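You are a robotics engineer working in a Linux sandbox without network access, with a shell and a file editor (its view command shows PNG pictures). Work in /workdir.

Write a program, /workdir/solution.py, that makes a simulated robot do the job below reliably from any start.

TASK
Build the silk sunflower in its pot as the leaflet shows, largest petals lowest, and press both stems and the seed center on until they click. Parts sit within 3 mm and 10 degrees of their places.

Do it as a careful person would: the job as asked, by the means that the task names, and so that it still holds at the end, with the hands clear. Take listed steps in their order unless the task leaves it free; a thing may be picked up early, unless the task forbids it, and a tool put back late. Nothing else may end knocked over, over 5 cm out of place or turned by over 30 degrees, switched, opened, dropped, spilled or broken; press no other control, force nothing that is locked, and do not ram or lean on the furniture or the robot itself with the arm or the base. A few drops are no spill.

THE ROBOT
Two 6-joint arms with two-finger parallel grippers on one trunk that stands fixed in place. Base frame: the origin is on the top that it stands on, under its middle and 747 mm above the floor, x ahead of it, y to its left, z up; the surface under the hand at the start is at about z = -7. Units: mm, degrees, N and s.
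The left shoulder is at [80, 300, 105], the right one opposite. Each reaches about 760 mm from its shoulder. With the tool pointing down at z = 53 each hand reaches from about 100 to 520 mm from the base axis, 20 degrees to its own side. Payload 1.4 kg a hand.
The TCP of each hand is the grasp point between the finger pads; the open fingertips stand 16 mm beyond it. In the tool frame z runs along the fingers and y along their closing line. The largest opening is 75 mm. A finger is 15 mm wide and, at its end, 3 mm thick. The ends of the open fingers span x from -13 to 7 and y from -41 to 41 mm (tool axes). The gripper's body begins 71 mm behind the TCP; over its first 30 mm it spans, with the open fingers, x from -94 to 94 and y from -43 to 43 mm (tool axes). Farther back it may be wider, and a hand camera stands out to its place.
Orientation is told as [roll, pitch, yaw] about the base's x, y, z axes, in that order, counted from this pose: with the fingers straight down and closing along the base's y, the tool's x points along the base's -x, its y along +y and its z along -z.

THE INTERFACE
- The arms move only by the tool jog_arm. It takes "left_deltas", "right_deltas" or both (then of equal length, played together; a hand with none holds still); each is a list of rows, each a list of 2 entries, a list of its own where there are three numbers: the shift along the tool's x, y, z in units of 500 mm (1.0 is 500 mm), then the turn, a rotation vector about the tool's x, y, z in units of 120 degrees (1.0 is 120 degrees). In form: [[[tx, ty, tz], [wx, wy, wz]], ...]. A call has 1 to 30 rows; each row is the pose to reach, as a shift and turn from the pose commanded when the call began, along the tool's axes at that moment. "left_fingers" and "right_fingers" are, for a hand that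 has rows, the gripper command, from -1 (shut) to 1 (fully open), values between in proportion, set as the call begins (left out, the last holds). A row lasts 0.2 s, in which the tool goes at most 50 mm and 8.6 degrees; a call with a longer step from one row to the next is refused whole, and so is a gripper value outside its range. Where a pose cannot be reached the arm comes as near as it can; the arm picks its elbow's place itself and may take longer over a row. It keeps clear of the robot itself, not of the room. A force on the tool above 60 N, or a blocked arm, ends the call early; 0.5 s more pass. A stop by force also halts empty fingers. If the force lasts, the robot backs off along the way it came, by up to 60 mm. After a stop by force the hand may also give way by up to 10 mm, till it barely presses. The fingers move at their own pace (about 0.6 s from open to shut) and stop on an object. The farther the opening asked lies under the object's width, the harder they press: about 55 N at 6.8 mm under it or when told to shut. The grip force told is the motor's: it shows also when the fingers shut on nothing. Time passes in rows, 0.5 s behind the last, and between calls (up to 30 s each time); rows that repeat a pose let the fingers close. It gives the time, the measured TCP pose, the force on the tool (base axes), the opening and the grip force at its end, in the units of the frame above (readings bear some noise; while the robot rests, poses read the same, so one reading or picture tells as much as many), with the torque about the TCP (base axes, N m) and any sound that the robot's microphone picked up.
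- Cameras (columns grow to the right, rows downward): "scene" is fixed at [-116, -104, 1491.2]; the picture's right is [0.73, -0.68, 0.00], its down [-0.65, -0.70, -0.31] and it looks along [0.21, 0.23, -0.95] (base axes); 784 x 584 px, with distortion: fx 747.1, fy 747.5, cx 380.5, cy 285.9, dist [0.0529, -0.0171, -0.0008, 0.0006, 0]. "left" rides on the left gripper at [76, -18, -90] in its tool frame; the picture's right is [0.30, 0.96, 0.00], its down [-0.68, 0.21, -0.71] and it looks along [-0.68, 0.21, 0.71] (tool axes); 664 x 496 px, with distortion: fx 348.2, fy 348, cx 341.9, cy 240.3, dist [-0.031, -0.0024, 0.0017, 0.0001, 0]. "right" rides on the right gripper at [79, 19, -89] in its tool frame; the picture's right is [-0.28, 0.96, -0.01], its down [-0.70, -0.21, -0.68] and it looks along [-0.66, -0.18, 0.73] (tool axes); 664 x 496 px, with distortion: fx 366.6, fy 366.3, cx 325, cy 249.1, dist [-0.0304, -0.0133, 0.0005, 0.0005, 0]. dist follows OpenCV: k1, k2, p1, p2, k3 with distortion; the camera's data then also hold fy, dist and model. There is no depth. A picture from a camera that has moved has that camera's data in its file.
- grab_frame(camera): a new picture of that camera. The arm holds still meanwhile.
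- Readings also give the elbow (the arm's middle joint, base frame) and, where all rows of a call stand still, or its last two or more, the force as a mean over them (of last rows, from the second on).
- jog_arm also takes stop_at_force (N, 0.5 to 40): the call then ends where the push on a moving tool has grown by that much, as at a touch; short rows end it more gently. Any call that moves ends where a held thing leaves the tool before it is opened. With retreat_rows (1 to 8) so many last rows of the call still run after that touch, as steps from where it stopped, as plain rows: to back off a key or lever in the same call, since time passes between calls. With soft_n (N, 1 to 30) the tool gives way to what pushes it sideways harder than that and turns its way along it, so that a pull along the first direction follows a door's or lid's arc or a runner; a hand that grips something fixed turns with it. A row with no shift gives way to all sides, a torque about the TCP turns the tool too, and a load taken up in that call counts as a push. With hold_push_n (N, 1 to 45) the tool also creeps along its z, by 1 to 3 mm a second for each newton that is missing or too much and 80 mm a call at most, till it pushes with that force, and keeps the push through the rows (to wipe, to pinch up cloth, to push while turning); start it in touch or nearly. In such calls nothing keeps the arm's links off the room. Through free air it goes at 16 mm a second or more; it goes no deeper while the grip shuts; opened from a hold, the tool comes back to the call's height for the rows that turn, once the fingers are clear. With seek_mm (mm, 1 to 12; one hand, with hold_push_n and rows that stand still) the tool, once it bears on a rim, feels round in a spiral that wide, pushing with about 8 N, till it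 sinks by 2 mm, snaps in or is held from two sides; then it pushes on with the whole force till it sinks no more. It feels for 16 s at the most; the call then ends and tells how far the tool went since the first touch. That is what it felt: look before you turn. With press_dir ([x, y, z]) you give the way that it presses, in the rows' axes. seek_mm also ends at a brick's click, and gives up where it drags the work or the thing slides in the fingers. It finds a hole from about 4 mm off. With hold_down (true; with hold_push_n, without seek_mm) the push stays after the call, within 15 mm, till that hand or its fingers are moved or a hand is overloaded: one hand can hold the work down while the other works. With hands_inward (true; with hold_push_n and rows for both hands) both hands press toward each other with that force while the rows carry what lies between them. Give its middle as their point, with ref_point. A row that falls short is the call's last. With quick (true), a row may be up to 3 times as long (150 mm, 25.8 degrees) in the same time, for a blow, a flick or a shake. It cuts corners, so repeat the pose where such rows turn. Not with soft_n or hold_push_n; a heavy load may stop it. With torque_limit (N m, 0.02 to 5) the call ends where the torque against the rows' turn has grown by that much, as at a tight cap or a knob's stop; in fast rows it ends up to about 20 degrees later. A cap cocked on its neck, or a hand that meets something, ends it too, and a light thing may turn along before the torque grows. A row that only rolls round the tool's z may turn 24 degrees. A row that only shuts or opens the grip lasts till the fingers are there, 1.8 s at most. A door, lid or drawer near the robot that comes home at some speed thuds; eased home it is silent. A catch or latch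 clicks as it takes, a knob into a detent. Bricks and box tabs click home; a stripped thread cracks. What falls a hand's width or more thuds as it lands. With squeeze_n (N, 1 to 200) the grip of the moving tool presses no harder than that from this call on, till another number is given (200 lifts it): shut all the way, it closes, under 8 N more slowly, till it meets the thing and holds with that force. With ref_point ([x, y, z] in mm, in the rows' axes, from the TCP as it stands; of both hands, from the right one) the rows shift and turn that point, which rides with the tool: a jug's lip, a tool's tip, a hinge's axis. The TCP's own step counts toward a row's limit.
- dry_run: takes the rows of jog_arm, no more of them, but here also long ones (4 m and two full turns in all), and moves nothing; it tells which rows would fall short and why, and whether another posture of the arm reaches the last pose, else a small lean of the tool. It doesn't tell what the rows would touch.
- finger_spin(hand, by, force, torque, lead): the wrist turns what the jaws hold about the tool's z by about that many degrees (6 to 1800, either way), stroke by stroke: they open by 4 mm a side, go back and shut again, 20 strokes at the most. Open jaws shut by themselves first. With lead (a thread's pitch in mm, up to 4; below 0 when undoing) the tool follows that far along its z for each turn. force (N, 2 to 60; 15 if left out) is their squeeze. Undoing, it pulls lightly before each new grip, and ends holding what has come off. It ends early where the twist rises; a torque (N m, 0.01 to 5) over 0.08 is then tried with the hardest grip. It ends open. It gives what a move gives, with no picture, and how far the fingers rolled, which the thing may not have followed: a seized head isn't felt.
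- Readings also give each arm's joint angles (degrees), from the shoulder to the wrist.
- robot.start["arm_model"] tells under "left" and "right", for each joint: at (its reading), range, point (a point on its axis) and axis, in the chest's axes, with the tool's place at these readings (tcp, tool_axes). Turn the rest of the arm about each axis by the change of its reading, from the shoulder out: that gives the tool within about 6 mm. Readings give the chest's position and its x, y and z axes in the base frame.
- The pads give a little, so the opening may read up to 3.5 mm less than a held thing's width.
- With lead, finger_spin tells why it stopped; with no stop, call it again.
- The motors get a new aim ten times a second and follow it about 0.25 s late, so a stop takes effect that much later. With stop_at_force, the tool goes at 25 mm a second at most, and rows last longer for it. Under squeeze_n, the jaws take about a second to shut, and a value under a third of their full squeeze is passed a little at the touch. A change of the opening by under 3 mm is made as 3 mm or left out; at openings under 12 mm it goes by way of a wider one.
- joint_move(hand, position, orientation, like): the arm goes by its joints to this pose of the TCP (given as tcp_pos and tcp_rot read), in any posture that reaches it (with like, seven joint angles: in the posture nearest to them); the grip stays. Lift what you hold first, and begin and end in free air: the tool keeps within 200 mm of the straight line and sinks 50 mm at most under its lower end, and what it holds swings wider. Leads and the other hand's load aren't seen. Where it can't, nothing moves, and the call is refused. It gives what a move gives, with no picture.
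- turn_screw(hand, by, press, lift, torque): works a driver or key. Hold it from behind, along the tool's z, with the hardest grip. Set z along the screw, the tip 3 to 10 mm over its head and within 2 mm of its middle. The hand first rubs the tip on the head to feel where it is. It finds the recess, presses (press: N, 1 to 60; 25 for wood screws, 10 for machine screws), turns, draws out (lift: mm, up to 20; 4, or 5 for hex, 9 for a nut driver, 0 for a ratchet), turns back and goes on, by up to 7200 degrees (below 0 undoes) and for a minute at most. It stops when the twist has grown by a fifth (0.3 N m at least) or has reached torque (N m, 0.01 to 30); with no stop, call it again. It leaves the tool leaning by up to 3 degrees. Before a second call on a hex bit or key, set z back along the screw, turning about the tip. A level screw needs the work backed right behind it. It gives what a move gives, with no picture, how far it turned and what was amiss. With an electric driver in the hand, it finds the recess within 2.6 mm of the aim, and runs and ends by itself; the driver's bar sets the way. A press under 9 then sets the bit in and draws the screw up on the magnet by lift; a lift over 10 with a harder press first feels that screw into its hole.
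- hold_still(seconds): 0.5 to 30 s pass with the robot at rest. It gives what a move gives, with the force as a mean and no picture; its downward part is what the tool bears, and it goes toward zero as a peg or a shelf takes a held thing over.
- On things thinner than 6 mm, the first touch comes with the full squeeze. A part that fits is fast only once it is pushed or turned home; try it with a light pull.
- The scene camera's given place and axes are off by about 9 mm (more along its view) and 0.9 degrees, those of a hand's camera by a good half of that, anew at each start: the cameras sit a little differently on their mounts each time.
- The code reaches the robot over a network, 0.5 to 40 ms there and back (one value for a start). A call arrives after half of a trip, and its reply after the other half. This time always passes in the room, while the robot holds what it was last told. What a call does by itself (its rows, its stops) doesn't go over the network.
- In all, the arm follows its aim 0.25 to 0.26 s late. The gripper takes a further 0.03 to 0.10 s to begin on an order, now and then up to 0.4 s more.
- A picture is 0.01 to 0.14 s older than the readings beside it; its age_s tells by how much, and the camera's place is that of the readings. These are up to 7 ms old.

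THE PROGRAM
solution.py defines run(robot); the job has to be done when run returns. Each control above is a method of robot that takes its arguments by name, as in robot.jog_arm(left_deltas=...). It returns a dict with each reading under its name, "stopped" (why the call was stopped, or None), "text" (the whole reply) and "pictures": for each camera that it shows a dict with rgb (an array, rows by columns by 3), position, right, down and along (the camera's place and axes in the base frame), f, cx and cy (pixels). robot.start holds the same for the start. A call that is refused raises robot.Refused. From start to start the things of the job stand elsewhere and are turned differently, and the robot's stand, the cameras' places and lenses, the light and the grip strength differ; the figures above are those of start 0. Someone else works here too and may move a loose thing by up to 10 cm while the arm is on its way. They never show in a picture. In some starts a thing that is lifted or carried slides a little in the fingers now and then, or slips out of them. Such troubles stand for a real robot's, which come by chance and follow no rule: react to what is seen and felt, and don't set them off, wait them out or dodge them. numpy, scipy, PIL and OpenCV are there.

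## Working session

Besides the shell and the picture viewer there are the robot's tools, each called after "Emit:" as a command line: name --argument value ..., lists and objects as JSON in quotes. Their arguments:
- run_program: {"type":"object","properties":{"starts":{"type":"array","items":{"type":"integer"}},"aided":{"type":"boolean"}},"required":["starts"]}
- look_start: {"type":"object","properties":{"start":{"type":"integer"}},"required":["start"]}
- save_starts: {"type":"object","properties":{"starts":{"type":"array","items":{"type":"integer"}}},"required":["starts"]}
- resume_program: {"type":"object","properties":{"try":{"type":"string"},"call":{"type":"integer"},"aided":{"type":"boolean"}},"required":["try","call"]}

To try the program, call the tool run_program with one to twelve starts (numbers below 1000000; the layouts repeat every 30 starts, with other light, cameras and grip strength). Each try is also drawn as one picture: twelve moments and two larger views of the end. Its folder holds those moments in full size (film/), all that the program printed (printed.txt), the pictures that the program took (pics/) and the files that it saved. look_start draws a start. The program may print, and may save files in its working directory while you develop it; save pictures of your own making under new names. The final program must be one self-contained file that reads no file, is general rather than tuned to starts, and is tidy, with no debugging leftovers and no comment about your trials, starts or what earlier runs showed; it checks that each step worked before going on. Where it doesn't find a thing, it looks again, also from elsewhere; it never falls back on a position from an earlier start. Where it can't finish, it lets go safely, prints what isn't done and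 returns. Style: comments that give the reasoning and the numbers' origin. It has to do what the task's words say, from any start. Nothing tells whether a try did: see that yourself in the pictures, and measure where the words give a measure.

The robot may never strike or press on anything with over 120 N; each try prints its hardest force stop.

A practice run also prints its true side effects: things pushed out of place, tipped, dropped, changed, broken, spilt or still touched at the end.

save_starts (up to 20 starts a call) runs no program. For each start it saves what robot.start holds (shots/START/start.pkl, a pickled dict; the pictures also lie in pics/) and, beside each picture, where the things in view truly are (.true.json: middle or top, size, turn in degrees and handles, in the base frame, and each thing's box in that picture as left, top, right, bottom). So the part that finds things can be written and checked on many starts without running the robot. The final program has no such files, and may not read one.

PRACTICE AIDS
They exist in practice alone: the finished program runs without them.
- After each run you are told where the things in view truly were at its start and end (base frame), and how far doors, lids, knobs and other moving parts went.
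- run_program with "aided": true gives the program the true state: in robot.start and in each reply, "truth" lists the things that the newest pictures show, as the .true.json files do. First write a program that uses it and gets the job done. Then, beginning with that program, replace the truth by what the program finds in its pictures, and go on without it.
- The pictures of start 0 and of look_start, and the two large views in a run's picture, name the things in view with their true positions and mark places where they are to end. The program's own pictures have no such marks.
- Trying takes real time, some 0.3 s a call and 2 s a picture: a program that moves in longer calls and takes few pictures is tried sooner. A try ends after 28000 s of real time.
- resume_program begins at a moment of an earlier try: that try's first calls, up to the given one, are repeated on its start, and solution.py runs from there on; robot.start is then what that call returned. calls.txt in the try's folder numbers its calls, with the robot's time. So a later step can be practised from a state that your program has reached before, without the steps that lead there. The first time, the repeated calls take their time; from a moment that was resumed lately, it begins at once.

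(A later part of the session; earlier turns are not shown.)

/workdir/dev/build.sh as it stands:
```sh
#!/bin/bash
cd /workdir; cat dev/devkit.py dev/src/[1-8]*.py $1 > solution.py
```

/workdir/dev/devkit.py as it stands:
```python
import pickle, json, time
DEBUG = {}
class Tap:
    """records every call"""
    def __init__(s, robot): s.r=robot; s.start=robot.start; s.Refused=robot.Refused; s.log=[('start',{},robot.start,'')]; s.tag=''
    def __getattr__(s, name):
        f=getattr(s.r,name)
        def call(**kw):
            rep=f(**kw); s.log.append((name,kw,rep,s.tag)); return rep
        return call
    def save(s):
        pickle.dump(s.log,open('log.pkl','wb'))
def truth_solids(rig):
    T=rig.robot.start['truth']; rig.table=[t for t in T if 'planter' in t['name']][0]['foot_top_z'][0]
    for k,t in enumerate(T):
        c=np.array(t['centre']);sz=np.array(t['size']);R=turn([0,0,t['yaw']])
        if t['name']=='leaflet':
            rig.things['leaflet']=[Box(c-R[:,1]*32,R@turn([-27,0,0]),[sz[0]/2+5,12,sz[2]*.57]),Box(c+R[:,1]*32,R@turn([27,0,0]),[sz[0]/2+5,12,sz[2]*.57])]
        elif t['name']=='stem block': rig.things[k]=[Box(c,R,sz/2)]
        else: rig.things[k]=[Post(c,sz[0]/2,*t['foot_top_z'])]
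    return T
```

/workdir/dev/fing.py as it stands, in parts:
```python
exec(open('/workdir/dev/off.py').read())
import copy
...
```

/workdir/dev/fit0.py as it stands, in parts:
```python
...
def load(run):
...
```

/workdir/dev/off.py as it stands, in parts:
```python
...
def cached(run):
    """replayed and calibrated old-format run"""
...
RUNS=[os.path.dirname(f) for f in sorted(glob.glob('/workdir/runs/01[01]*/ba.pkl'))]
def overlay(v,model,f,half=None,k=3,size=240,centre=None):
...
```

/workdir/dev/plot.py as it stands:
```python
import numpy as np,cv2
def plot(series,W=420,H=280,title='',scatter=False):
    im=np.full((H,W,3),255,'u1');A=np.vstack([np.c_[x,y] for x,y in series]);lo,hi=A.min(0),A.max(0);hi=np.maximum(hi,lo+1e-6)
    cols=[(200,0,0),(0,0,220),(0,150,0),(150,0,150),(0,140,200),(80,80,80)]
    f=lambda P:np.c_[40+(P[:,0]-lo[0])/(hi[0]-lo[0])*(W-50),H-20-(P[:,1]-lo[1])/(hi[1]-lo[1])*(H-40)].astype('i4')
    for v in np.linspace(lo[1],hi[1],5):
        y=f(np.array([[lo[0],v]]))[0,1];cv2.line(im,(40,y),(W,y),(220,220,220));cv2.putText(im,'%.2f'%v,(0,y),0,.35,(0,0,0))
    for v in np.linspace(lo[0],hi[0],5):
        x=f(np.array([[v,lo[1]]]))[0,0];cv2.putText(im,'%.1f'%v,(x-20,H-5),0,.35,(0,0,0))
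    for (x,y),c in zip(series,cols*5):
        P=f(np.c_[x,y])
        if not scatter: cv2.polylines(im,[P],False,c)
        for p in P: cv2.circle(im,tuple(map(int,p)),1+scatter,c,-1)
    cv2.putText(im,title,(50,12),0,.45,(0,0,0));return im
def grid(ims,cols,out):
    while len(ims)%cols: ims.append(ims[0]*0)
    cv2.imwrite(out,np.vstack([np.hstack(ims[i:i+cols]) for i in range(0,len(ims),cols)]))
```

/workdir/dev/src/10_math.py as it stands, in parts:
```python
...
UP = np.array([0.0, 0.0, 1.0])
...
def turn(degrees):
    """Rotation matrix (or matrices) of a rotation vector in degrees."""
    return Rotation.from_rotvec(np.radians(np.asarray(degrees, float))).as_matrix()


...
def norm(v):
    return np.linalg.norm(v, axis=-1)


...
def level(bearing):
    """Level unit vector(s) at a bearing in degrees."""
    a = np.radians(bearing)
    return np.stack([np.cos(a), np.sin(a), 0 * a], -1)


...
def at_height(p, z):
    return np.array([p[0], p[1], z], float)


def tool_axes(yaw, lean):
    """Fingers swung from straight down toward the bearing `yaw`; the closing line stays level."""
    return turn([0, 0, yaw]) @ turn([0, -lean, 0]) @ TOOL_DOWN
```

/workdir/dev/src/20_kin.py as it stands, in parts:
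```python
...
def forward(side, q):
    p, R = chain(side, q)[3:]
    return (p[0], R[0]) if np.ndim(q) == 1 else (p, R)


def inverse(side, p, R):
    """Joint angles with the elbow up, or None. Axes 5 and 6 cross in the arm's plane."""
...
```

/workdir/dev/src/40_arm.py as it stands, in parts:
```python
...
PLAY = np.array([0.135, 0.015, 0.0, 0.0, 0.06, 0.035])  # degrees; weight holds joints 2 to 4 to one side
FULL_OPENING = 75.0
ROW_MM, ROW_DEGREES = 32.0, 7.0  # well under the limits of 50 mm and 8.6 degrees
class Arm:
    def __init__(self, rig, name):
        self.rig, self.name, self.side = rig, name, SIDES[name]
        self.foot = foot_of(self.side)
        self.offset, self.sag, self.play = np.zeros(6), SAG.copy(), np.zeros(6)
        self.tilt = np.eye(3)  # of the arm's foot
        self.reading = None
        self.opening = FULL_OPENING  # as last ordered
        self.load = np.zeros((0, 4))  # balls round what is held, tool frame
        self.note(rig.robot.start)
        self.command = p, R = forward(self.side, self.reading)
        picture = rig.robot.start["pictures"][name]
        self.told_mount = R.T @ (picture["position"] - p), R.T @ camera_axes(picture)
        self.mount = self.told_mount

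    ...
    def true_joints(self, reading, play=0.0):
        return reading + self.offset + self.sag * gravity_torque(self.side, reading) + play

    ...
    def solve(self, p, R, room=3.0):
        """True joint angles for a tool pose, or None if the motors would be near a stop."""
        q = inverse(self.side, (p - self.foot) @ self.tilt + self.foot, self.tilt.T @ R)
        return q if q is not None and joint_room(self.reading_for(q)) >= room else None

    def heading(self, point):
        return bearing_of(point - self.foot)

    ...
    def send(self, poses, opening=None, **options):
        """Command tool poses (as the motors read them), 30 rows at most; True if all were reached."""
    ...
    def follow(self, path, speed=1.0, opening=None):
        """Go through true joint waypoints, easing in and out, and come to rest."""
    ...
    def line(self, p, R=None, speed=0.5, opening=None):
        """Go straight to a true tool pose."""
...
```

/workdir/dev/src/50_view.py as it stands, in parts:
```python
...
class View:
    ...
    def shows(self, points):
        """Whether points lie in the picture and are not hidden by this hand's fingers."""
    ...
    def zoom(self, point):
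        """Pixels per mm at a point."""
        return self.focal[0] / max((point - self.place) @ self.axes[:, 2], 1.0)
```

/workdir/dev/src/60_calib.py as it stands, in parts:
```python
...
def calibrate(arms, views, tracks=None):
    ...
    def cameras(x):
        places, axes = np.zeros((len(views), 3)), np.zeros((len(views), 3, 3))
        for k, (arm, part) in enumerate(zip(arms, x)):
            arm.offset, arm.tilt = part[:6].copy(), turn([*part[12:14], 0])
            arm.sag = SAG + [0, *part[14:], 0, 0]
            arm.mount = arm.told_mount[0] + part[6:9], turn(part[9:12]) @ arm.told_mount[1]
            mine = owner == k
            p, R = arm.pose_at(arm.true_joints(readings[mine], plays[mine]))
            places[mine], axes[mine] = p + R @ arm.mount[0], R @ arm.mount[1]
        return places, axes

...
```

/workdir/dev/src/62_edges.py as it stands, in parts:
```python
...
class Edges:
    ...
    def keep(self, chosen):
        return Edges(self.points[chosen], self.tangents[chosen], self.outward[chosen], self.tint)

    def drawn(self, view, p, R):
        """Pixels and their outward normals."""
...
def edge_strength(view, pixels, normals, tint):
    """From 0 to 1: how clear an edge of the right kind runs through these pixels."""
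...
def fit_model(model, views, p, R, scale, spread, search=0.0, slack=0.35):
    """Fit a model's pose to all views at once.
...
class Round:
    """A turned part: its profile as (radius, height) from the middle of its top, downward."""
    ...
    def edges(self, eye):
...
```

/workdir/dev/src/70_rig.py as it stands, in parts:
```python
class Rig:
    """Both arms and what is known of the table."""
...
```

View /workdir/viz/a.png

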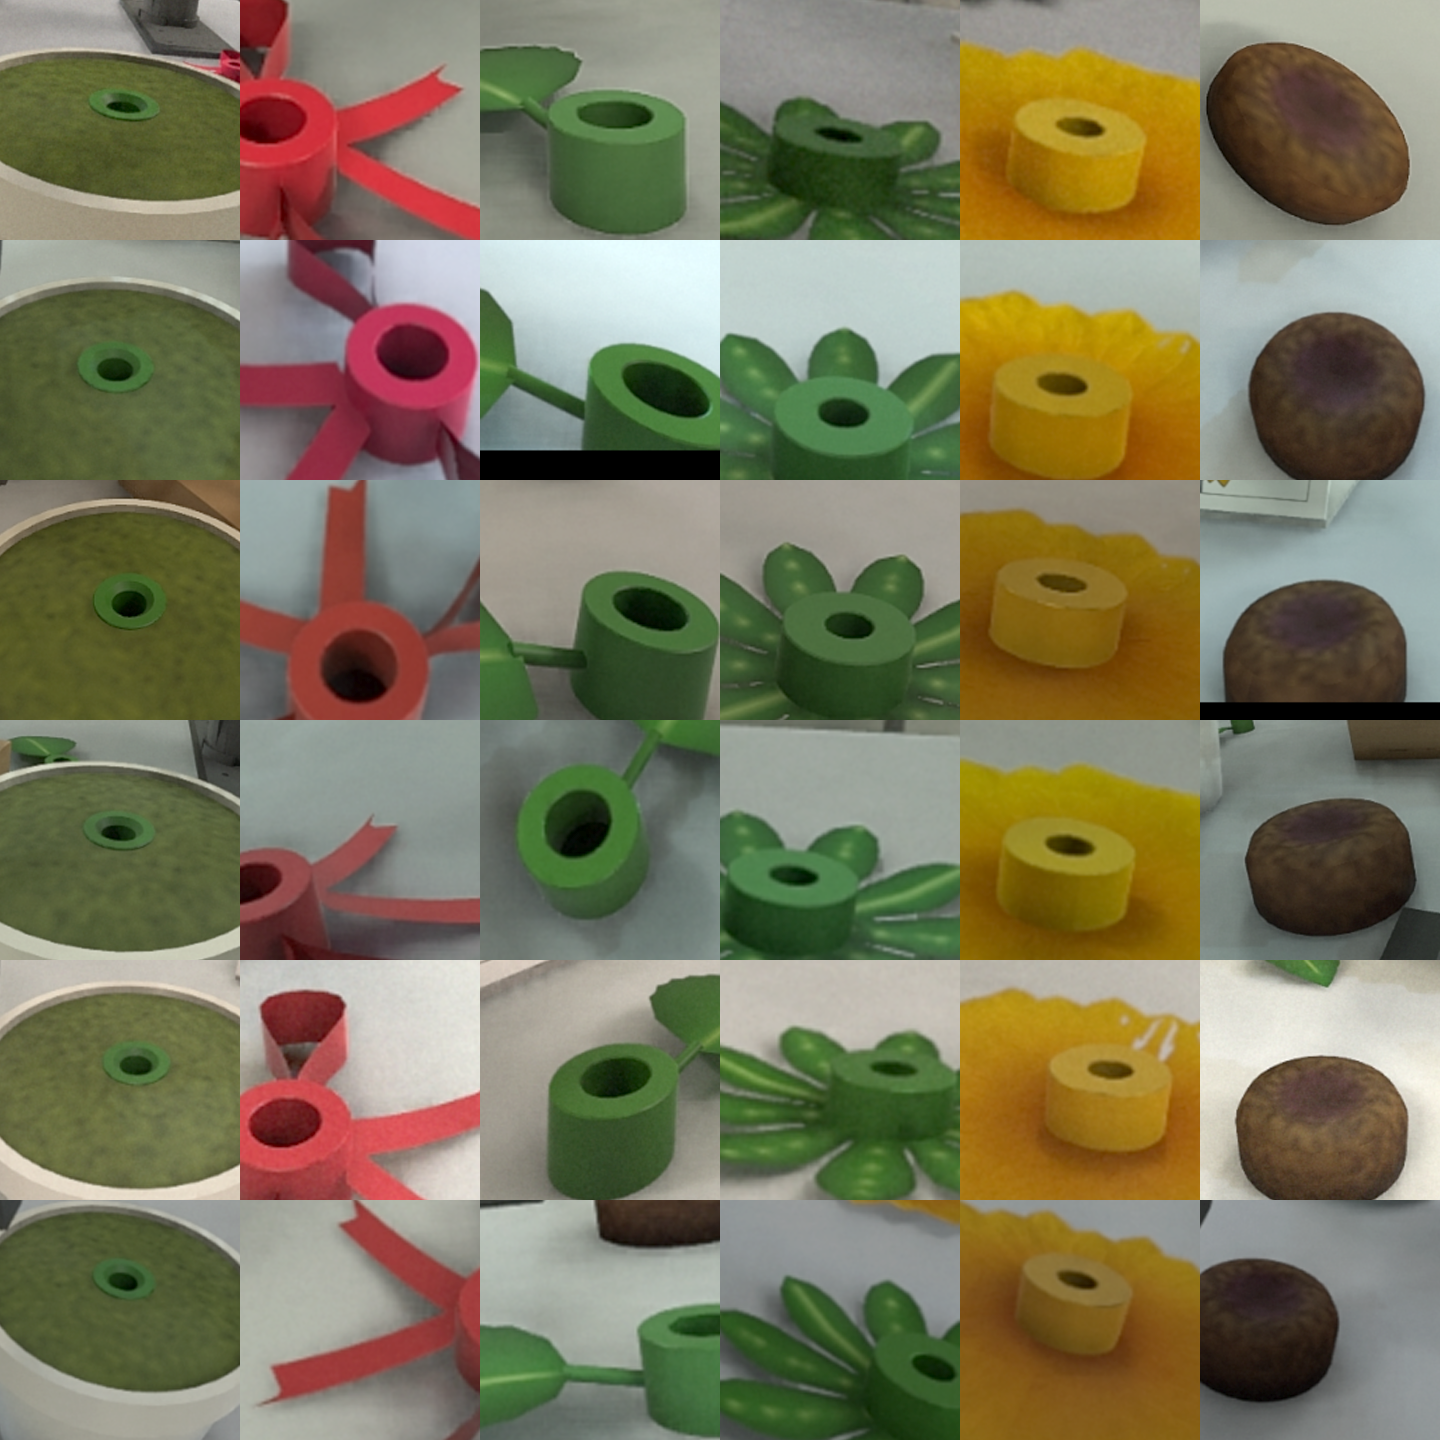

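```bash
cd /workdir && cat > dev/dims.py <<'E'
exec(open('/workdir/dev/off.py').read())
ALL,NEAR,FAR=(0,180),(0,70),(100,180)
MK={
 'planter':(lambda d:Round([(d['R'],0),(d['R'],-12)],None,[(d['Ri'],0,green,(0,75)),(d['ring'],d['zr'],pure_green,ALL),(d['hole'],d['zh'],dark,(60,180))],spacing=2.),dict(R=50,Ri=46,ring=10.5,zr=-3,hole=5,zh=-5)),
 'bow':(lambda d:Round([(d['R'],0),(d['R'],-d['h'])],red,[(d['hole'],0,dark,ALL)],spacing=.7),dict(R=11,h=15,hole=6.2)),
 'silk leaf':(lambda d:Round([(d['R'],0),(d['R'],-d['h'])],green,[(d['hole'],0,dark,ALL)],spacing=.7),dict(R=11,h=15,hole=6.2)),
 'calyx':(lambda d:Round([(d['R'],0),(d['R'],-d['h'])],None,[(d['hole'],0,dark,ALL),(d['R'],0,None,NEAR)],lowest=-5,spacing=.7),dict(R=11.5,h=9,hole=4.2)),
 'petal':(lambda d:Round([(d['R'],0),(d['R'],-d['h'])],None,[(d['hole'],0,dark,ALL),(d['R'],0,None,NEAR)],spacing=.7),dict(R=10.5,h=9,hole=4.2)),
 'seed':(lambda d:Round([(d['r0'],0),(d['r1'],-d['z1']),(d['R'],-d['z2']),(d['R2'],-d['h'])],dark,spacing=1.5),dict(r0=14,r1=21,z1=2,R=24.7,z2=6,R2=24.7,h=20)),
 'lower':(lambda d:Round([(d['t'],0),(d['p'],-2),(d['p'],-d['z1']),(d['r'],-d['z1']-2),(d['r'],-d['z2']),(d['f'],-d['z2']),(d['f'],-d['z3'])],green),dict(t=2.5,p=3.8,z1=15,r=5.5,z2=60,f=8.5,z3=67)),
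 'upper':(lambda d:Round([(d['t'],0),(d['p'],-2),(d['p'],-d['z2']),(d['f'],-d['z2']),(d['f'],-d['z3'])],green),dict(t=2.5,p=3.8,z2=54,f=7.5,z3=62)),
}
items={k:[] for k in MK}
for r in RUNS:
    rig,V,T=cached(r);s=np.mean([t['size'][0]/n for t in T for nm,n in (('planter',100),('large',146.3),('middle',124.32),('small',98.79),('block',57.26),('bow',86.68)) if nm in t['name']])
    for t in T:
        for nm in MK:
            if nm in t['name']:
                c=at_height(t['centre'],t['foot_top_z'][1]-1.5)
                if nm=='silk leaf': c=c-40*s*level(t['yaw'])
                if nm=='bow': c=c-15.5*s*level(t['yaw']-90)
                for a in rig.arms:
                    vs=[v for v in V if v.arm is a and v.tag==t['name'] and norm(v.place-c)<260 and v.shows(c[None])[0]]
                    if len(vs)>=2: items[nm].append(dict(vs=vs,c=c,s=s,f=None,run=r,name=t['name']))
    del V
def score(m,its):
    tot=n=0
    for it in its:
        f=it['f']
        for k,v in enumerate(it['vs']):
            R=f.R*f.scale
            for e in m.edges(np.linalg.solve(R,v.place-f.p)):
                if len(e.points): e=e.keep(v.shows(f.p+e.points@R.T))
                if len(e.points): px,nn=e.drawn(v,f.p,R);tot+=(edge_strength(v,px+it['x'][7+4*k:9+4*k],nn,e.tint)**2).sum();n+=len(px)
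    return tot/n
ims=[]
for nm,(mk,d) in MK.items():
    if len(sys.argv)>1 and nm not in sys.argv[1:]: continue
    for rnd in range(3):
        for it in items[nm]:
            lean=2 if nm in('lower','upper') else .7
            it['f']=fit_model(mk(d),it['vs'],it['c'],np.eye(3),it['s'],[5,5,4,lean,lean,0,0],10);it['x']=DEBUG['fitx']
        good=[it for it in items[nm] if it['f'].share>.4][:8]
        if rnd<2:
            for k in d:
                st=np.arange(-3,4)*(.4 if rnd==0 else .12)*(2 if k[0] in 'zh' and k!='hole' else 1);sc=[score(mk({**d,k:d[k]+x}),good) for x in st];d[k]=round(float(d[k]+st[np.argmax(sc)]),2)
    print(nm,d,len(good),len(items[nm]));print('  shares',np.array([it['f'].share for it in items[nm]]));E=np.array([it['f'].p-it['c'] for it in items[nm]]);print('  off',np.median(E,0),E.std(0),'lean',np.array([it['f'].lean for it in items[nm]]))
    print('  view shifts mm',np.std([it['x'][7+4*k:9+4*k]/v.zoom(it['c']) for it in good for k,v in enumerate(it['vs'])],0),'swell',np.mean([it['x'][9+4*k:11+4*k] for it in good for k,v in enumerate(it['vs'])],0),flush=True)
    for it in items[nm][:6]:
        v=it['vs'][0];big={'planter':60,'seed':35,'lower':45,'upper':45}.get(nm,17);ims.append(overlay(v,mk(d),it['f'],half=big*v.zoom(it['c']),centre=it['f'].p-UP*(35 if big==45 else 5)))
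grid(ims,6,'viz/a.png')
E
time python3 dev/dims.py
```

```text
planter {'R': 50.0, 'Ri': 46.0, 'ring': 9.66, 'zr': -0.68, 'hole': 3.44, 'zh': -5.08} 5 11
  shares [0.61 0.33 0.55 0.3  0.75 0.3  0.18 0.31 0.63 0.68 0.15]
  off [-1.51  0.03 -0.21] [5.51 1.84 2.25] lean [1.27 0.9  0.98 0.85 0.56 1.41 2.37 1.17 0.74 1.19 0.93]
  view shifts mm [0.25 0.19] swell [-0.01  0.04]
bow {'R': 11.12, 'h': 15.0, 'hole': 6.08} 7 8
  shares [0.59 0.62 0.72 0.7  0.71 0.68 0.78 0.06]
  off [-4.39 -1.47  0.31] [6.14 4.05 2.5 ] lean [0.43 0.45 0.64 0.99 0.6  0.67 0.59 0.05]
  view shifts mm [0.18 0.16] swell [-0.05  0.06]
silk leaf {'R': 11.4, 'h': 15.0, 'hole': 6.2} 8 17
  shares [0.28 0.53 0.53 0.61 0.87 0.82 0.78 0.75 0.83 0.87 0.81 0.68 0.7  0.78 0.5  0.48 0.83]
  off [-1.83 -0.93 -2.09] [7.34 2.38 1.95] lean [0.52 1.17 0.57 0.96 0.45 0.52 0.75 0.89 0.9  0.67 0.57 0.65 0.56 0.78 0.85 0.52 0.65]
  view shifts mm [0.32 0.21] swell [-0.08 -0.1 ]
calyx {'R': 11.38, 'h': 10.52, 'hole': 4.08} 6 8
  shares [0.77 0.89 0.79 0.15 0.89 0.79 0.77 0.21]
  off [-3.4  -0.96 -4.18] [5.68 3.57 4.1 ] lean [0.3  0.35 0.18 0.61 0.51 0.5  0.68 0.47]
  view shifts mm [0.12 0.2 ] swell [-0.08 -0.03]
petal {'R': 11.42, 'h': 9.8, 'hole': 4.08} 8 24
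  shares [0.8  0.76 0.77 0.85 0.84 0.85 0.83 0.81 0.76 0.7  0.76 0.77 0.88 0.85 0.82 0.8  0.73 0.77 0.78 0.85 0.18 0.19 0.02 0.34]
  off [-2.88  0.4  -1.19] [7.64 4.09 4.13] lean [0.61 1.19 1.07 0.38 1.13 0.73 0.42 0.7  0.61 0.44 0.18 1.2  0.56 0.69 0.8  0.53 0.84 0.93 0.67 0.88 0.89 0.5  0.41 0.79]
  view shifts mm [0.18 0.26] swell [-0.06  0.06]
seed {'r0': 15.32, 'r1': 21.24, 'z1': 2.0, 'R': 24.3, 'z2': 6.48, 'R2': 24.7, 'h': 20.0} 7 8
  shares [0.72 0.52 0.74 0.56 0.58 0.51 0.65 0.14]
  off [-2.32 -0.42 -1.39] [7.51 2.42 2.58] lean [1.74 0.51 0.77 0.6  0.6  0.81 1.76 0.17]
  view shifts mm [0.3  0.44] swell [0.01 0.  ]
lower {'t': 2.5, 'p': 3.8, 'z1': 13.64, 'r': 5.62, 'z2': 61.04, 'f': 8.38, 'z3': 67.0} 8 11
  shares [0.81 0.87 0.9  0.75 0.97 0.62 0.91 0.94 0.9  0.81 0.04]
  off [ 1.71 -1.03 -1.76] [6.81 2.91 1.64] lean [1.56 1.6  0.94 1.01 0.7  0.91 0.93 0.79 1.15 0.78 3.2 ]
  view shifts mm [0.2  0.27] swell [ 0.   -0.05]
upper {'t': 2.5, 'p': 3.68, 'z2': 54.0, 'f': 7.62, 'z3': 62.8} 8 9
  shares [0.6  0.85 0.78 0.78 0.82 0.93 0.87 0.84 0.56]
  off [-0.64 -0.49 -2.41] [7.28 3.01 1.54] lean [1.31 1.04 0.86 0.65 1.1  0.95 0.91 1.47 0.65]
  view shifts mm [0.26 0.26] swell [ 0.   -0.01]
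real	0m40.793s
user	0m39.595s
sys	0m1.338s
```

View /workdir/viz/a.png

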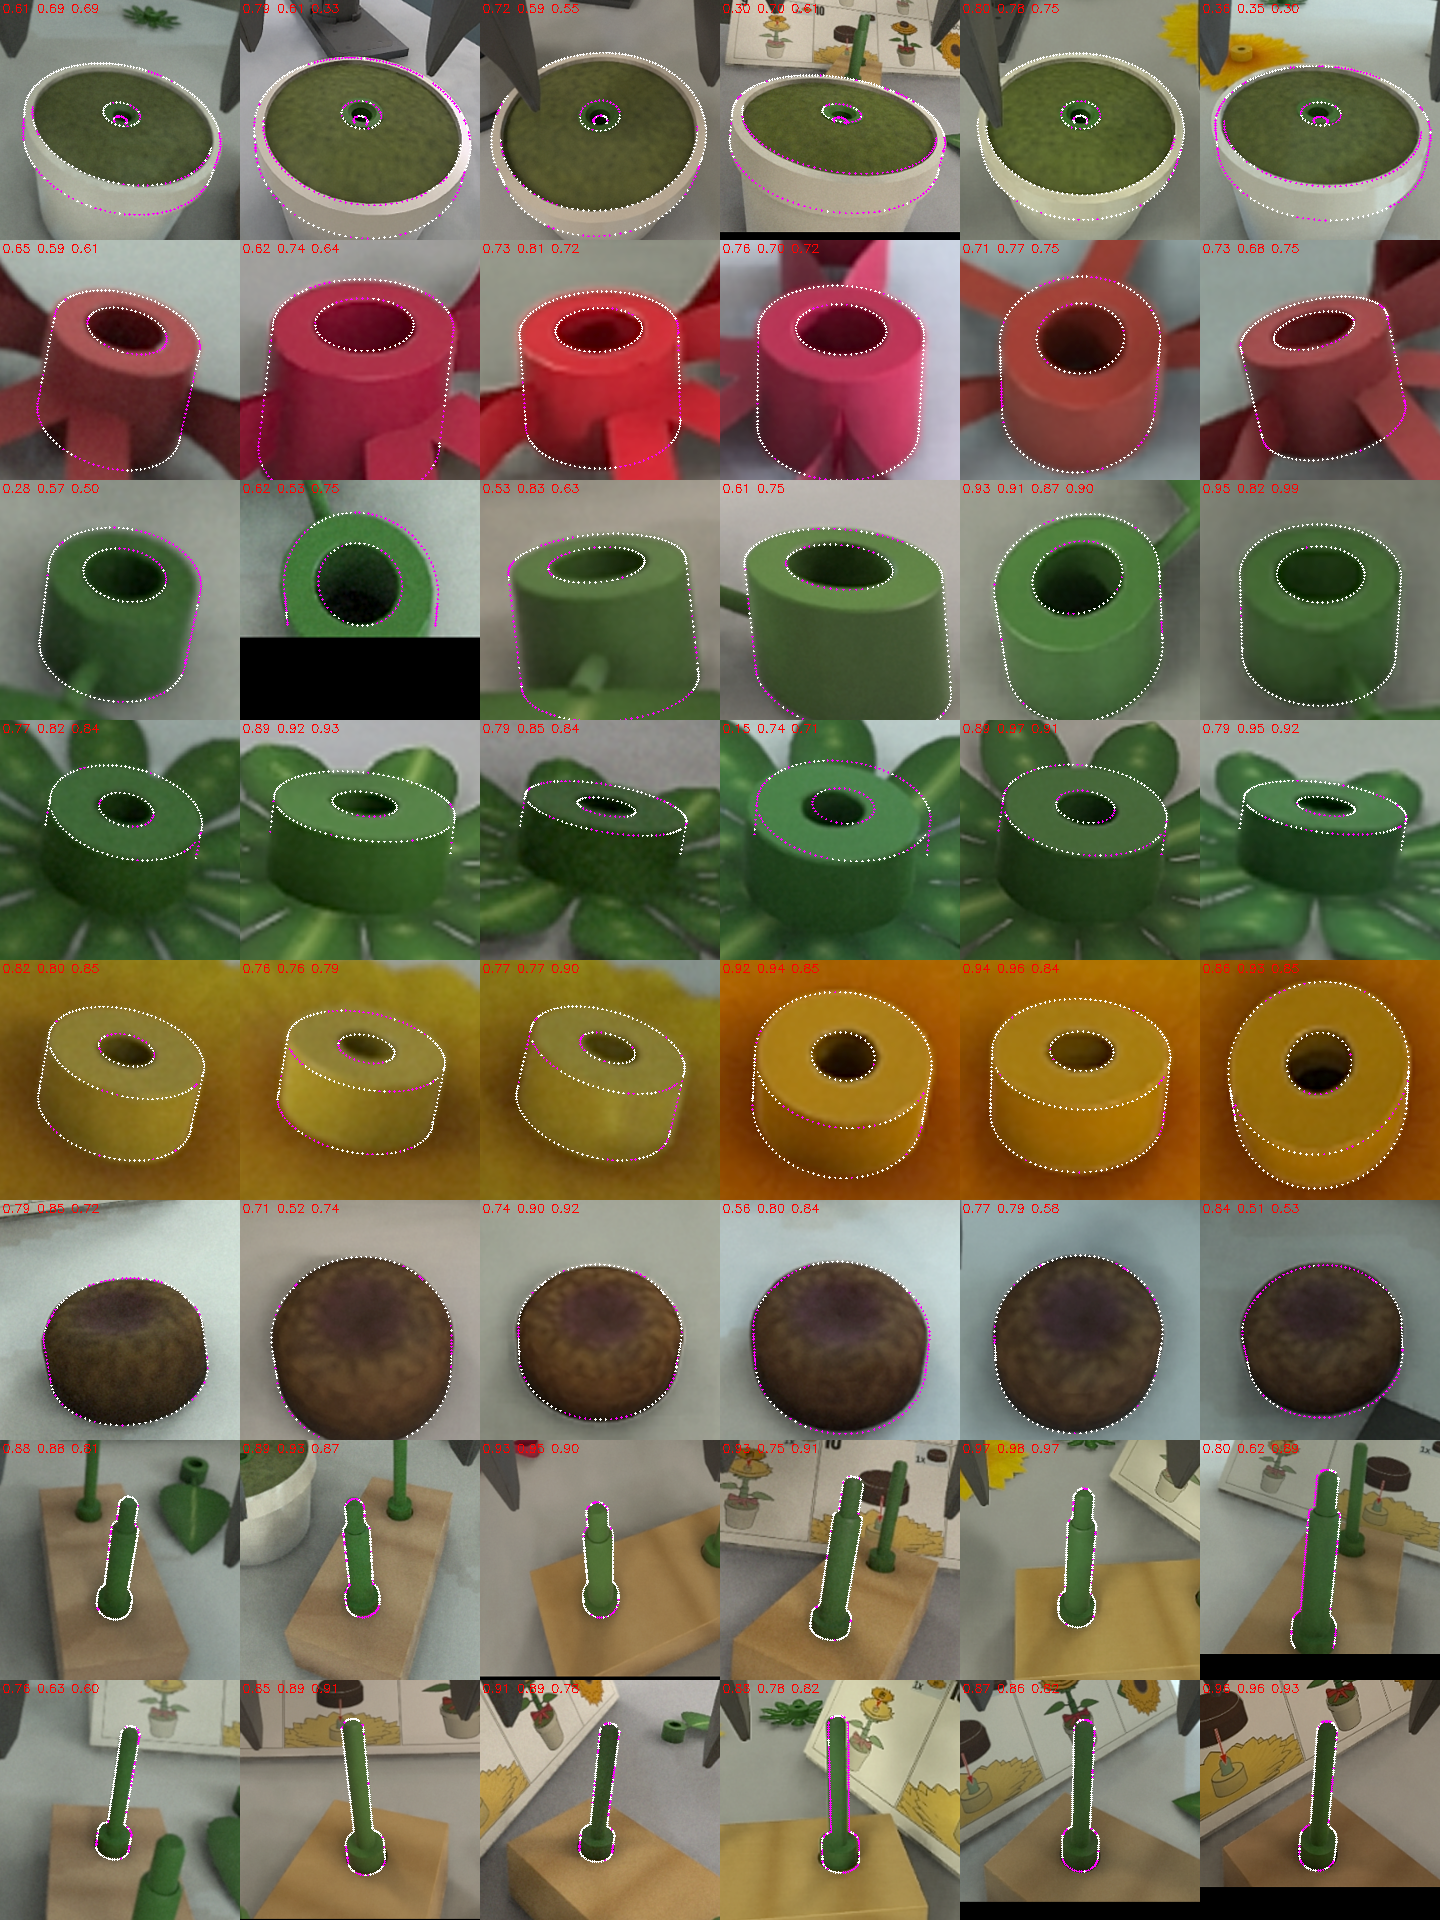

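```bash
cd /workdir && cat >> dev/dims.py <<'E'
pickle.dump([(it['run'],it['vs'][0].arm.name,it['name'],it['c'],it['f'].p,it['f'].R[:,2],it['f'].share) for nm in items for it in items[nm] if it['f']],open('viz/fits.pkl','wb'))
E
sed -i 's/\[5,5,4,lean,lean,0,0\],10)/[9,9,5,lean,lean,0,0],20)/' dev/dims.py; python3 dev/dims.py | grep -A1 '{' ; cat > dev/t.py <<'E'
exec(open('/workdir/dev/off.py').read())
F=pickle.load(open('viz/fits.pkl','rb'))
for r in RUNS:
    f=[x for x in F if x[0]==r and x[6]>.4];A=np.array([x[3] for x in f]);B=np.array([x[4] for x in f])
    R,_=Rotation.align_vectors(B-B.mean(0),A-A.mean(0));res=B-B.mean(0)-R.apply(A-A.mean(0))
    print(r[-8:],'turn',R.as_rotvec(degrees=True),'shift at origin',B.mean(0)-R.apply(A.mean(0)),'rms',res.std(0),'mean axis',np.degrees(np.mean([np.cross(UP,x[5]) for x in f if 'stem' not in x[2]],0)))
    if r in RUNS[:2]:
        for x,e in zip(f,res): print('    ',x[1],x[2],x[3],x[4]-x[3],e)
E
python3 dev/t.py
cat > dev/t2.py <<'E'
src=open('/workdir/dev/fit2.py').read().split("def resid")[0];exec(src)
for e in D:
    pass
print('none',solve(sh,{}),'tilt',solve(sh,own))
for nm,o in dict(foot={'len1x':3,'len1y':3,'len1z':3},footz={'len1z':3},footy={'len1y':3},links={'len3z':1,'len4x':1,'len5z':1}).items(): print(nm,solve(sh,o),solve(sh,{**own,**o}),np.vstack([e['x'] for e in D]).std(0)[12:])
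E
python3 dev/t2.py
```

```text
planter {'R': 50.0, 'Ri': 46.0, 'ring': 9.66, 'zr': -0.68, 'hole': 3.44, 'zh': -5.08} 5 11
  shares [0.61 0.33 0.51 0.3  0.75 0.16 0.17 0.29 0.62 0.68 0.16]
--
bow {'R': 11.12, 'h': 15.0, 'hole': 6.08} 8 8
  shares [0.6  0.64 0.71 0.7  0.72 0.68 0.8  0.73]
--
silk leaf {'R': 11.4, 'h': 15.0, 'hole': 6.2} 8 17
  shares [0.29 0.53 0.51 0.62 0.86 0.82 0.78 0.75 0.83 0.85 0.84 0.7  0.72 0.79 0.51 0.56 0.83]
--
calyx {'R': 11.38, 'h': 9.8, 'hole': 4.08} 8 8
  shares [0.78 0.89 0.77 0.77 0.91 0.76 0.79 0.87]
--
petal {'R': 11.42, 'h': 9.8, 'hole': 4.08} 8 24
  shares [0.8  0.75 0.75 0.85 0.85 0.85 0.82 0.81 0.75 0.7  0.77 0.78 0.86 0.83 0.83 0.79 0.71 0.75 0.75 0.85 0.71 0.55 0.72 0.31]
--
seed {'r0': 15.32, 'r1': 21.24, 'z1': 2.0, 'R': 24.3, 'z2': 6.48, 'R2': 24.7, 'h': 19.76} 8 8
  shares [0.76 0.55 0.71 0.57 0.59 0.53 0.72 0.84]
--
lower {'t': 2.5, 'p': 3.8, 'z1': 13.64, 'r': 5.62, 'z2': 61.04, 'f': 8.38, 'z3': 67.0} 8 11
  shares [0.84 0.86 0.9  0.74 0.97 0.6  0.9  0.94 0.91 0.8  0.74]
--
upper {'t': 2.5, 'p': 3.68, 'z2': 54.0, 'f': 7.62, 'z3': 62.8} 8 9
  shares [0.61 0.86 0.8  0.76 0.79 0.93 0.87 0.84 0.57]
0_start0 turn [0.29 1.45 0.27] shift at origin [ 0.56 -3.89  3.68] rms [0.61 0.8  0.49] mean axis [0.36 0.8  0.  ]
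     left weighted cream planter [311.  184.   56.5] [ 1.38 -2.46 -3.45] [ 0.33  0.25 -0.16]
     left red bow collar [170.42 120.01   5.5 ] [ 0.05 -3.81 -0.02] [-0.05 -0.69  0.01]
     right silk leaf [ 226.99 -194.97    5.5 ] [ 1.28 -1.95 -2.48] [-0.24  0.9   0.57]
     left green calyx [607.  273.    0.5] [ -0.45  -1.47 -10.2 ] [ 0.42 -0.42  0.11]
     left large petal ring [272.  389.    3.5] [-1.18 -3.23 -1.1 ] [ 0.04 -0.59  0.15]
     left middle petal ring [ 49.  658.    4.5] [-2.58 -4.69  5.77] [-0.23 -0.99  0.01]
     left small petal ring [460.  552.    2.5] [-2.53 -1.57 -4.53] [-0.48  0.18  0.65]
     right brown seed center [ 385.  -263.    10.5] [ 0.48 -0.67 -6.76] [-1.42  1.45  0.63]
     left long lower stem [281.   74.   89.5] [ 3.42 -3.91 -3.82] [ 1.02 -0.89 -0.74]
     right long lower stem [281.   74.   89.5] [ 3.03 -1.96 -3.92] [ 0.63  1.06 -0.84]
     left thick upper stem [345.   87.   84.5] [ 2.17 -2.94 -5.04] [-0.02 -0.25 -0.4 ]
0_start1 turn [0.2  0.99 0.16] shift at origin [-10.13   0.9    5.23] rms [0.54 0.65 0.42] mean axis [0.34 0.55 0.  ]
     right weighted cream planter [143.  -56.   58.5] [-10.3    1.85   2.88] [-1.32  0.74  0.33]
     left red bow collar [338.23  56.63   5.5 ] [-9.81  1.48 -0.83] [ 0.43 -0.38 -0.42]
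     right silk leaf [ 376.18 -245.      5.5 ] [-9.04  1.91 -2.58] [ 0.36 -0.06 -0.45]
     right silk leaf [ 244.28 -460.62    5.5 ] [-8.13  0.76 -1.16] [ 0.63 -0.83 -0.56]
     left green calyx [466.  204.   -0.5] [-11.27   1.75  -2.67] [-0.49 -0.49 -0.56]
     left large petal ring [261.  241.    2.5] [-10.32   0.5    1.64] [ 0.49 -1.14  0.08]
     left middle petal ring [508.  479.    2.5] [-11.16   2.33  -1.83] [ 0.36 -0.03  0.05]
     left small petal ring [279.  490.    1.5] [-11.51   1.8    2.44] [0.03 0.11 0.33]
     right brown seed center [ 392.  -302.    10.5] [-9.22  2.7  -2.05] [-0.07  0.7   0.55]
     right long lower stem [ 301.  -128.    94.5] [-8.61  1.76  0.22] [-0.44  0.32  0.65]
     right thick upper stem [ 365.  -156.    89.5] [-8.17  2.73 -1.63] [0.02 1.08 0.01]
_start12 turn [0.01 0.84 0.28] shift at origin [-2.26 -1.89  2.99] rms [0.27 0.57 0.33] mean axis [0.26 0.41 0.  ]
_start14 turn [-0.08  1.09 -0.29] shift at origin [-9.75  1.62  4.46] rms [0.46 0.62 0.55] mean axis [0.09 0.64 0.  ]
_start25 turn [ 0.11  0.85 -0.49] shift at origin [-7.96  2.56  3.22] rms [0.66 1.48 0.41] mean axis [0.25 0.51 0.  ]
_start27 turn [0.03 0.97 0.73] shift at origin [-1.37  0.57  3.5 ] rms [0.4  0.7  0.46] mean axis [-0.04  0.62  0.  ]
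1_start5 turn [-0.01  1.31 -1.18] shift at origin [-3.41  2.83  4.83] rms [0.6  0.99 0.37] mean axis [0.12 0.79 0.  ]
1_start9 turn [ 0.02  1.03 -0.68] shift at origin [15.67 -0.89  1.08] rms [0.6  1.   0.63] mean axis [0.26 0.35 0.  ]
none 19347.658922612267 tilt 17218.641162687403
foot 18591.41272526471 16915.310272221686 [0.11 0.3  1.29 1.1  0.89]
footz 19015.94201154657 17226.28407847028 [0.13 0.29 1.04]
footy 18832.972145183903 16901.926067625092 [0.15 0.29 1.03]
links 18547.690957541734 16894.311736468473 [0.15 0.29 0.84 0.77 0.77]
```

```bash
cd /workdir && python3 - <<'E'
p='/workdir/dev/src/60_calib.py';s=open(p).read()
s=s.replace("turn([*part[12:14], 0])","turn(FOOT_TILT + [*part[12:14], 0])")
open(p,'w').write(s)
p='/workdir/dev/src/40_arm.py';s=open(p).read()
s=s.replace("self.tilt = np.eye(3)  # of the arm's foot","self.tilt = turn(FOOT_TILT)")
s=s.replace("FULL_OPENING = 75.0","FOOT_TILT = np.array([0.0, -1.05, 0.0])  # the first joint's axis leans back against the table\nFULL_OPENING = 75.0")
open(p,'w').write(s)
E
rm runs/*/cal.pkl; python3 - <<'E'
s=open('/workdir/dev/dims.py').read()
import re
a=s.index(" 'planter':");b=s.index(" 'bow':")
s=s[:a]+""" 'planter':(lambda d:Round([(d['R'],0),(d['R'],-12)],None,[(d['Ri'],0,green,(0,60)),(d['Rm'],d['zm'],green,(110,180)),(d['ring'],d['zr'],pure_green,ALL)],lowest=-6,spacing=2.),dict(R=50,Ri=46,Rm=46,zm=-3,ring=10,zr=-2)),\n"""+s[b:]
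s=s.replace("for rnd in range(3)","for rnd in range(4)").replace("if rnd<2","if rnd<3").replace("if rnd==0","if rnd<2").replace("[9,9,5,lean,lean,0,0]","[9,9,5,lean/2,lean/2,0,0]")
s=s.replace("ims.append(overlay(v,mk(d),it['f'],half=big*v.zoom(it['c']),centre=it['f'].p-UP*(35 if big==45 else 5)))","ims.append(overlay(v,mk(d),it['f'],half=big*v.zoom(it['c']),centre=it['f'].p-UP*(35 if big==45 else 5)))\n    if nm=='planter':\n      for j in (0,1):\n        for it in items[nm][:6]:\n          v=it['vs'][j];m=Round([(.1,0),(.1,-1)],None,[(d['ring'],d['zr'],pure_green,ALL),(7,d['zr'],dark,ALL),(5,d['zr']-2,dark,(80,180))]);ims.append(overlay(v,m,it['f'],half=14*v.zoom(it['c'])))")
open('/workdir/dev/dims.py','w').write(s)
E
python3 dev/dims.py planter | tail -4
```

```text
planter {'R': 50.0, 'Ri': 46.0, 'Rm': 45.72, 'zm': -3.0, 'ring': 10.12, 'zr': -0.16} 8 11
  shares [0.89 0.52 0.87 0.57 0.8  0.89 0.74 0.76 0.82 0.89 0.76]
  off [-2.69  0.23  2.82] [7.61 2.19 1.13] lean [0.47 0.19 0.07 0.18 0.36 0.15 0.   0.2  0.31 0.18 0.23]
  view shifts mm [0.25 0.24] swell [0.   0.06]
```

View /workdir/viz/a.png

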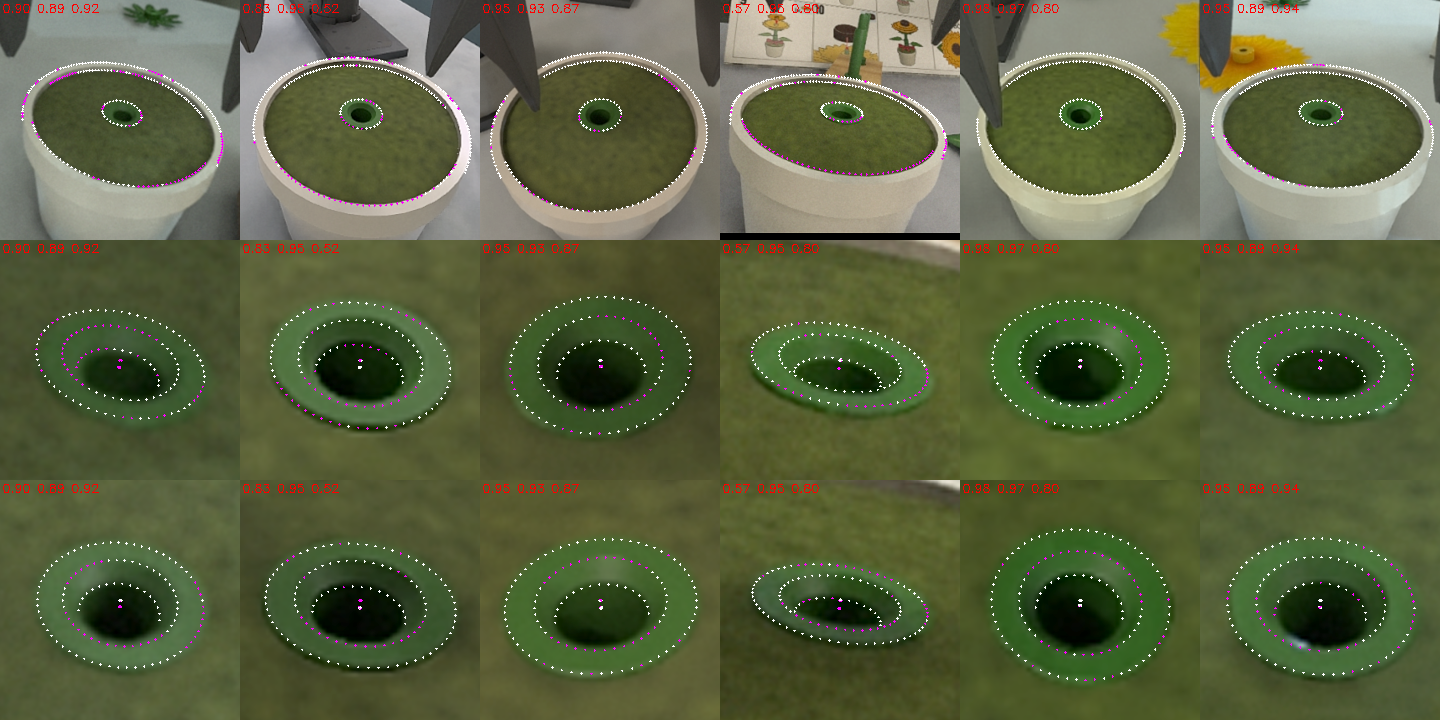

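```bash
cd /workdir && cat > dev/e3.py <<'E'
def run(robot):
    robot=Tap(robot); rig=Rig(robot); rng=np.random.default_rng(1); out={}
    a=rig.arms[0];p,R=a.pose
    a.line(p-40*level(a.heading(p))+50*UP,tool_axes(a.heading(p),10))
    P=np.array([380,260,215.]);RR=tool_axes(-10,30);q0=inverse(1.,P,RR)
    def go(q,n=1): a.send([forward(1.,q)]*n)
    a.follow([a.true_joints(q0)])
    for j in range(4):
        L=[]
        for d in np.r_[np.arange(0,2,.1),np.arange(2,-2,-.1),np.arange(-2,0.01,.1)]:
            go(q0+d*np.eye(6)[j]);L.append(np.r_[d,a.reading-q0])
        out['j%d'%j]=np.array(L)
    for mode in ('int','dither','descend'):
        LL=[]
        for trial in range(8):
            a.follow([a.true_joints(inverse(1.,P+[*rng.uniform(-20,20,2),25],RR)),a.true_joints(q0)]);c=P.copy();L=[]
            for k in range(10):
                T=P-UP*2*k*(mode=='descend');e=T-forward(1.,a.reading)[0];L.append(e)
                if mode=='int': c=c+.7*e;a.send([(c,RR)])
                if mode=='descend': c=c+[.7*e[0],.7*e[1],-2];a.send([(c,RR)])
                if mode=='dither':
                    if k: c=c+.7*e
                    q=inverse(1.,c,RR);a.send([forward(1.,q+np.array([.7,1,1,1.3,1,1])*s*(-1)**i) for i,s in enumerate(np.linspace(1.2,0,10))])
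            LL.append(L)
        out[mode]=np.array(LL)
    pickle.dump(out,open('out.pkl','wb'))
E
dev/build.sh dev/e3.py
```

```text
(no output)
```

Emit:
run_program --starts '[0]'

```text
start 0: the program ran to its end; ended at 584 s after 590 calls; force stops 0; side effects: none; picture: runs/012_start0/film.png
truly, at the start (base frame, mm): weighted cream planter middle [311.0, 184.0, 25.0], turned 102.0 degrees; red bow collar middle [172.0, 135.0, 0.0], turned 174.0 degrees; silk leaf middle [395.0, 7.0, 0.0], turned 168.0 degrees; silk leaf middle [254.0, -167.0, 0.0], turned 46.0 degrees; green calyx middle [607.0, 273.0, -3.0], turned -117.0 degrees; large petal ring middle [272.0, 389.0, -2.0], turned -112.0 degrees; middle petal ring middle [49.0, 658.0, -1.0], turned -124.0 degrees; small petal ring middle [460.0, 552.0, -3.0], turned 92.0 degrees; long lower stem middle [281.0, 74.0, 45.0], turned -127.0 degrees; thick upper stem middle [345.0, 87.0, 42.0], turned 120.0 degrees; brown seed center middle [385.0, -263.0, 2.0], turned -175.0 degrees; stem block middle [313.0, 81.0, 9.0], turned -79.0 degrees; leaflet middle [601.0, -70.0, 119.0], turned -81.0 degrees
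truly, at the end (base frame, mm): weighted cream planter middle [311.0, 184.0, 25.0], turned 102.0 degrees; red bow collar middle [172.0, 135.0, 0.0], turned 174.0 degrees; silk leaf middle [395.0, 7.0, 0.0], turned 168.0 degrees; silk leaf middle [254.0, -167.0, 0.0], turned 46.0 degrees; green calyx middle [607.0, 273.0, -3.0], turned -117.0 degrees; large petal ring middle [272.0, 389.0, -2.0], turned -112.0 degrees; middle petal ring middle [49.0, 658.0, -1.0], turned -124.0 degrees; small petal ring middle [460.0, 552.0, -3.0], turned 92.0 degrees; long lower stem middle [281.0, 74.0, 45.0], turned -127.0 degrees; thick upper stem middle [345.0, 87.0, 42.0], turned 120.0 degrees; brown seed center middle [385.0, -263.0, 2.0], turned -175.0 degrees; stem block middle [313.0, 81.0, 9.0], turned -79.0 degrees; leaflet middle [601.0, -70.0, 119.0], turned -81.0 degrees
```

```bash
cd /workdir && cat > dev/t.py <<'E'
exec(open('/workdir/dev/off.py').read())
o=pickle.load(open('runs/012_start0/out.pkl','rb'));ims=[]
for j in range(4):
    L=o['j%d'%j];ims.append(plot([(np.arange(len(L)),L[:,0])]+[(np.arange(len(L)),L[:,1+k]) for k in range(4)],title='j%d'%(j+1)))
for m in ('int','dither','descend'):
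    L=o[m]
    for k in range(3): ims.append(plot([(np.arange(10),l[:,k]) for l in L],title=m+'xyz'[k]))
    ims.append(ims[0]*0);print(m,np.sqrt((L[:,3:]**2).mean((0,1))))
grid(ims,4,'viz/a.png')
E
python3 dev/t.py
```

```text
int [0.58 0.43 0.76]
dither [1.11 0.86 1.  ]
descend [0.49 0.45 1.37]
```

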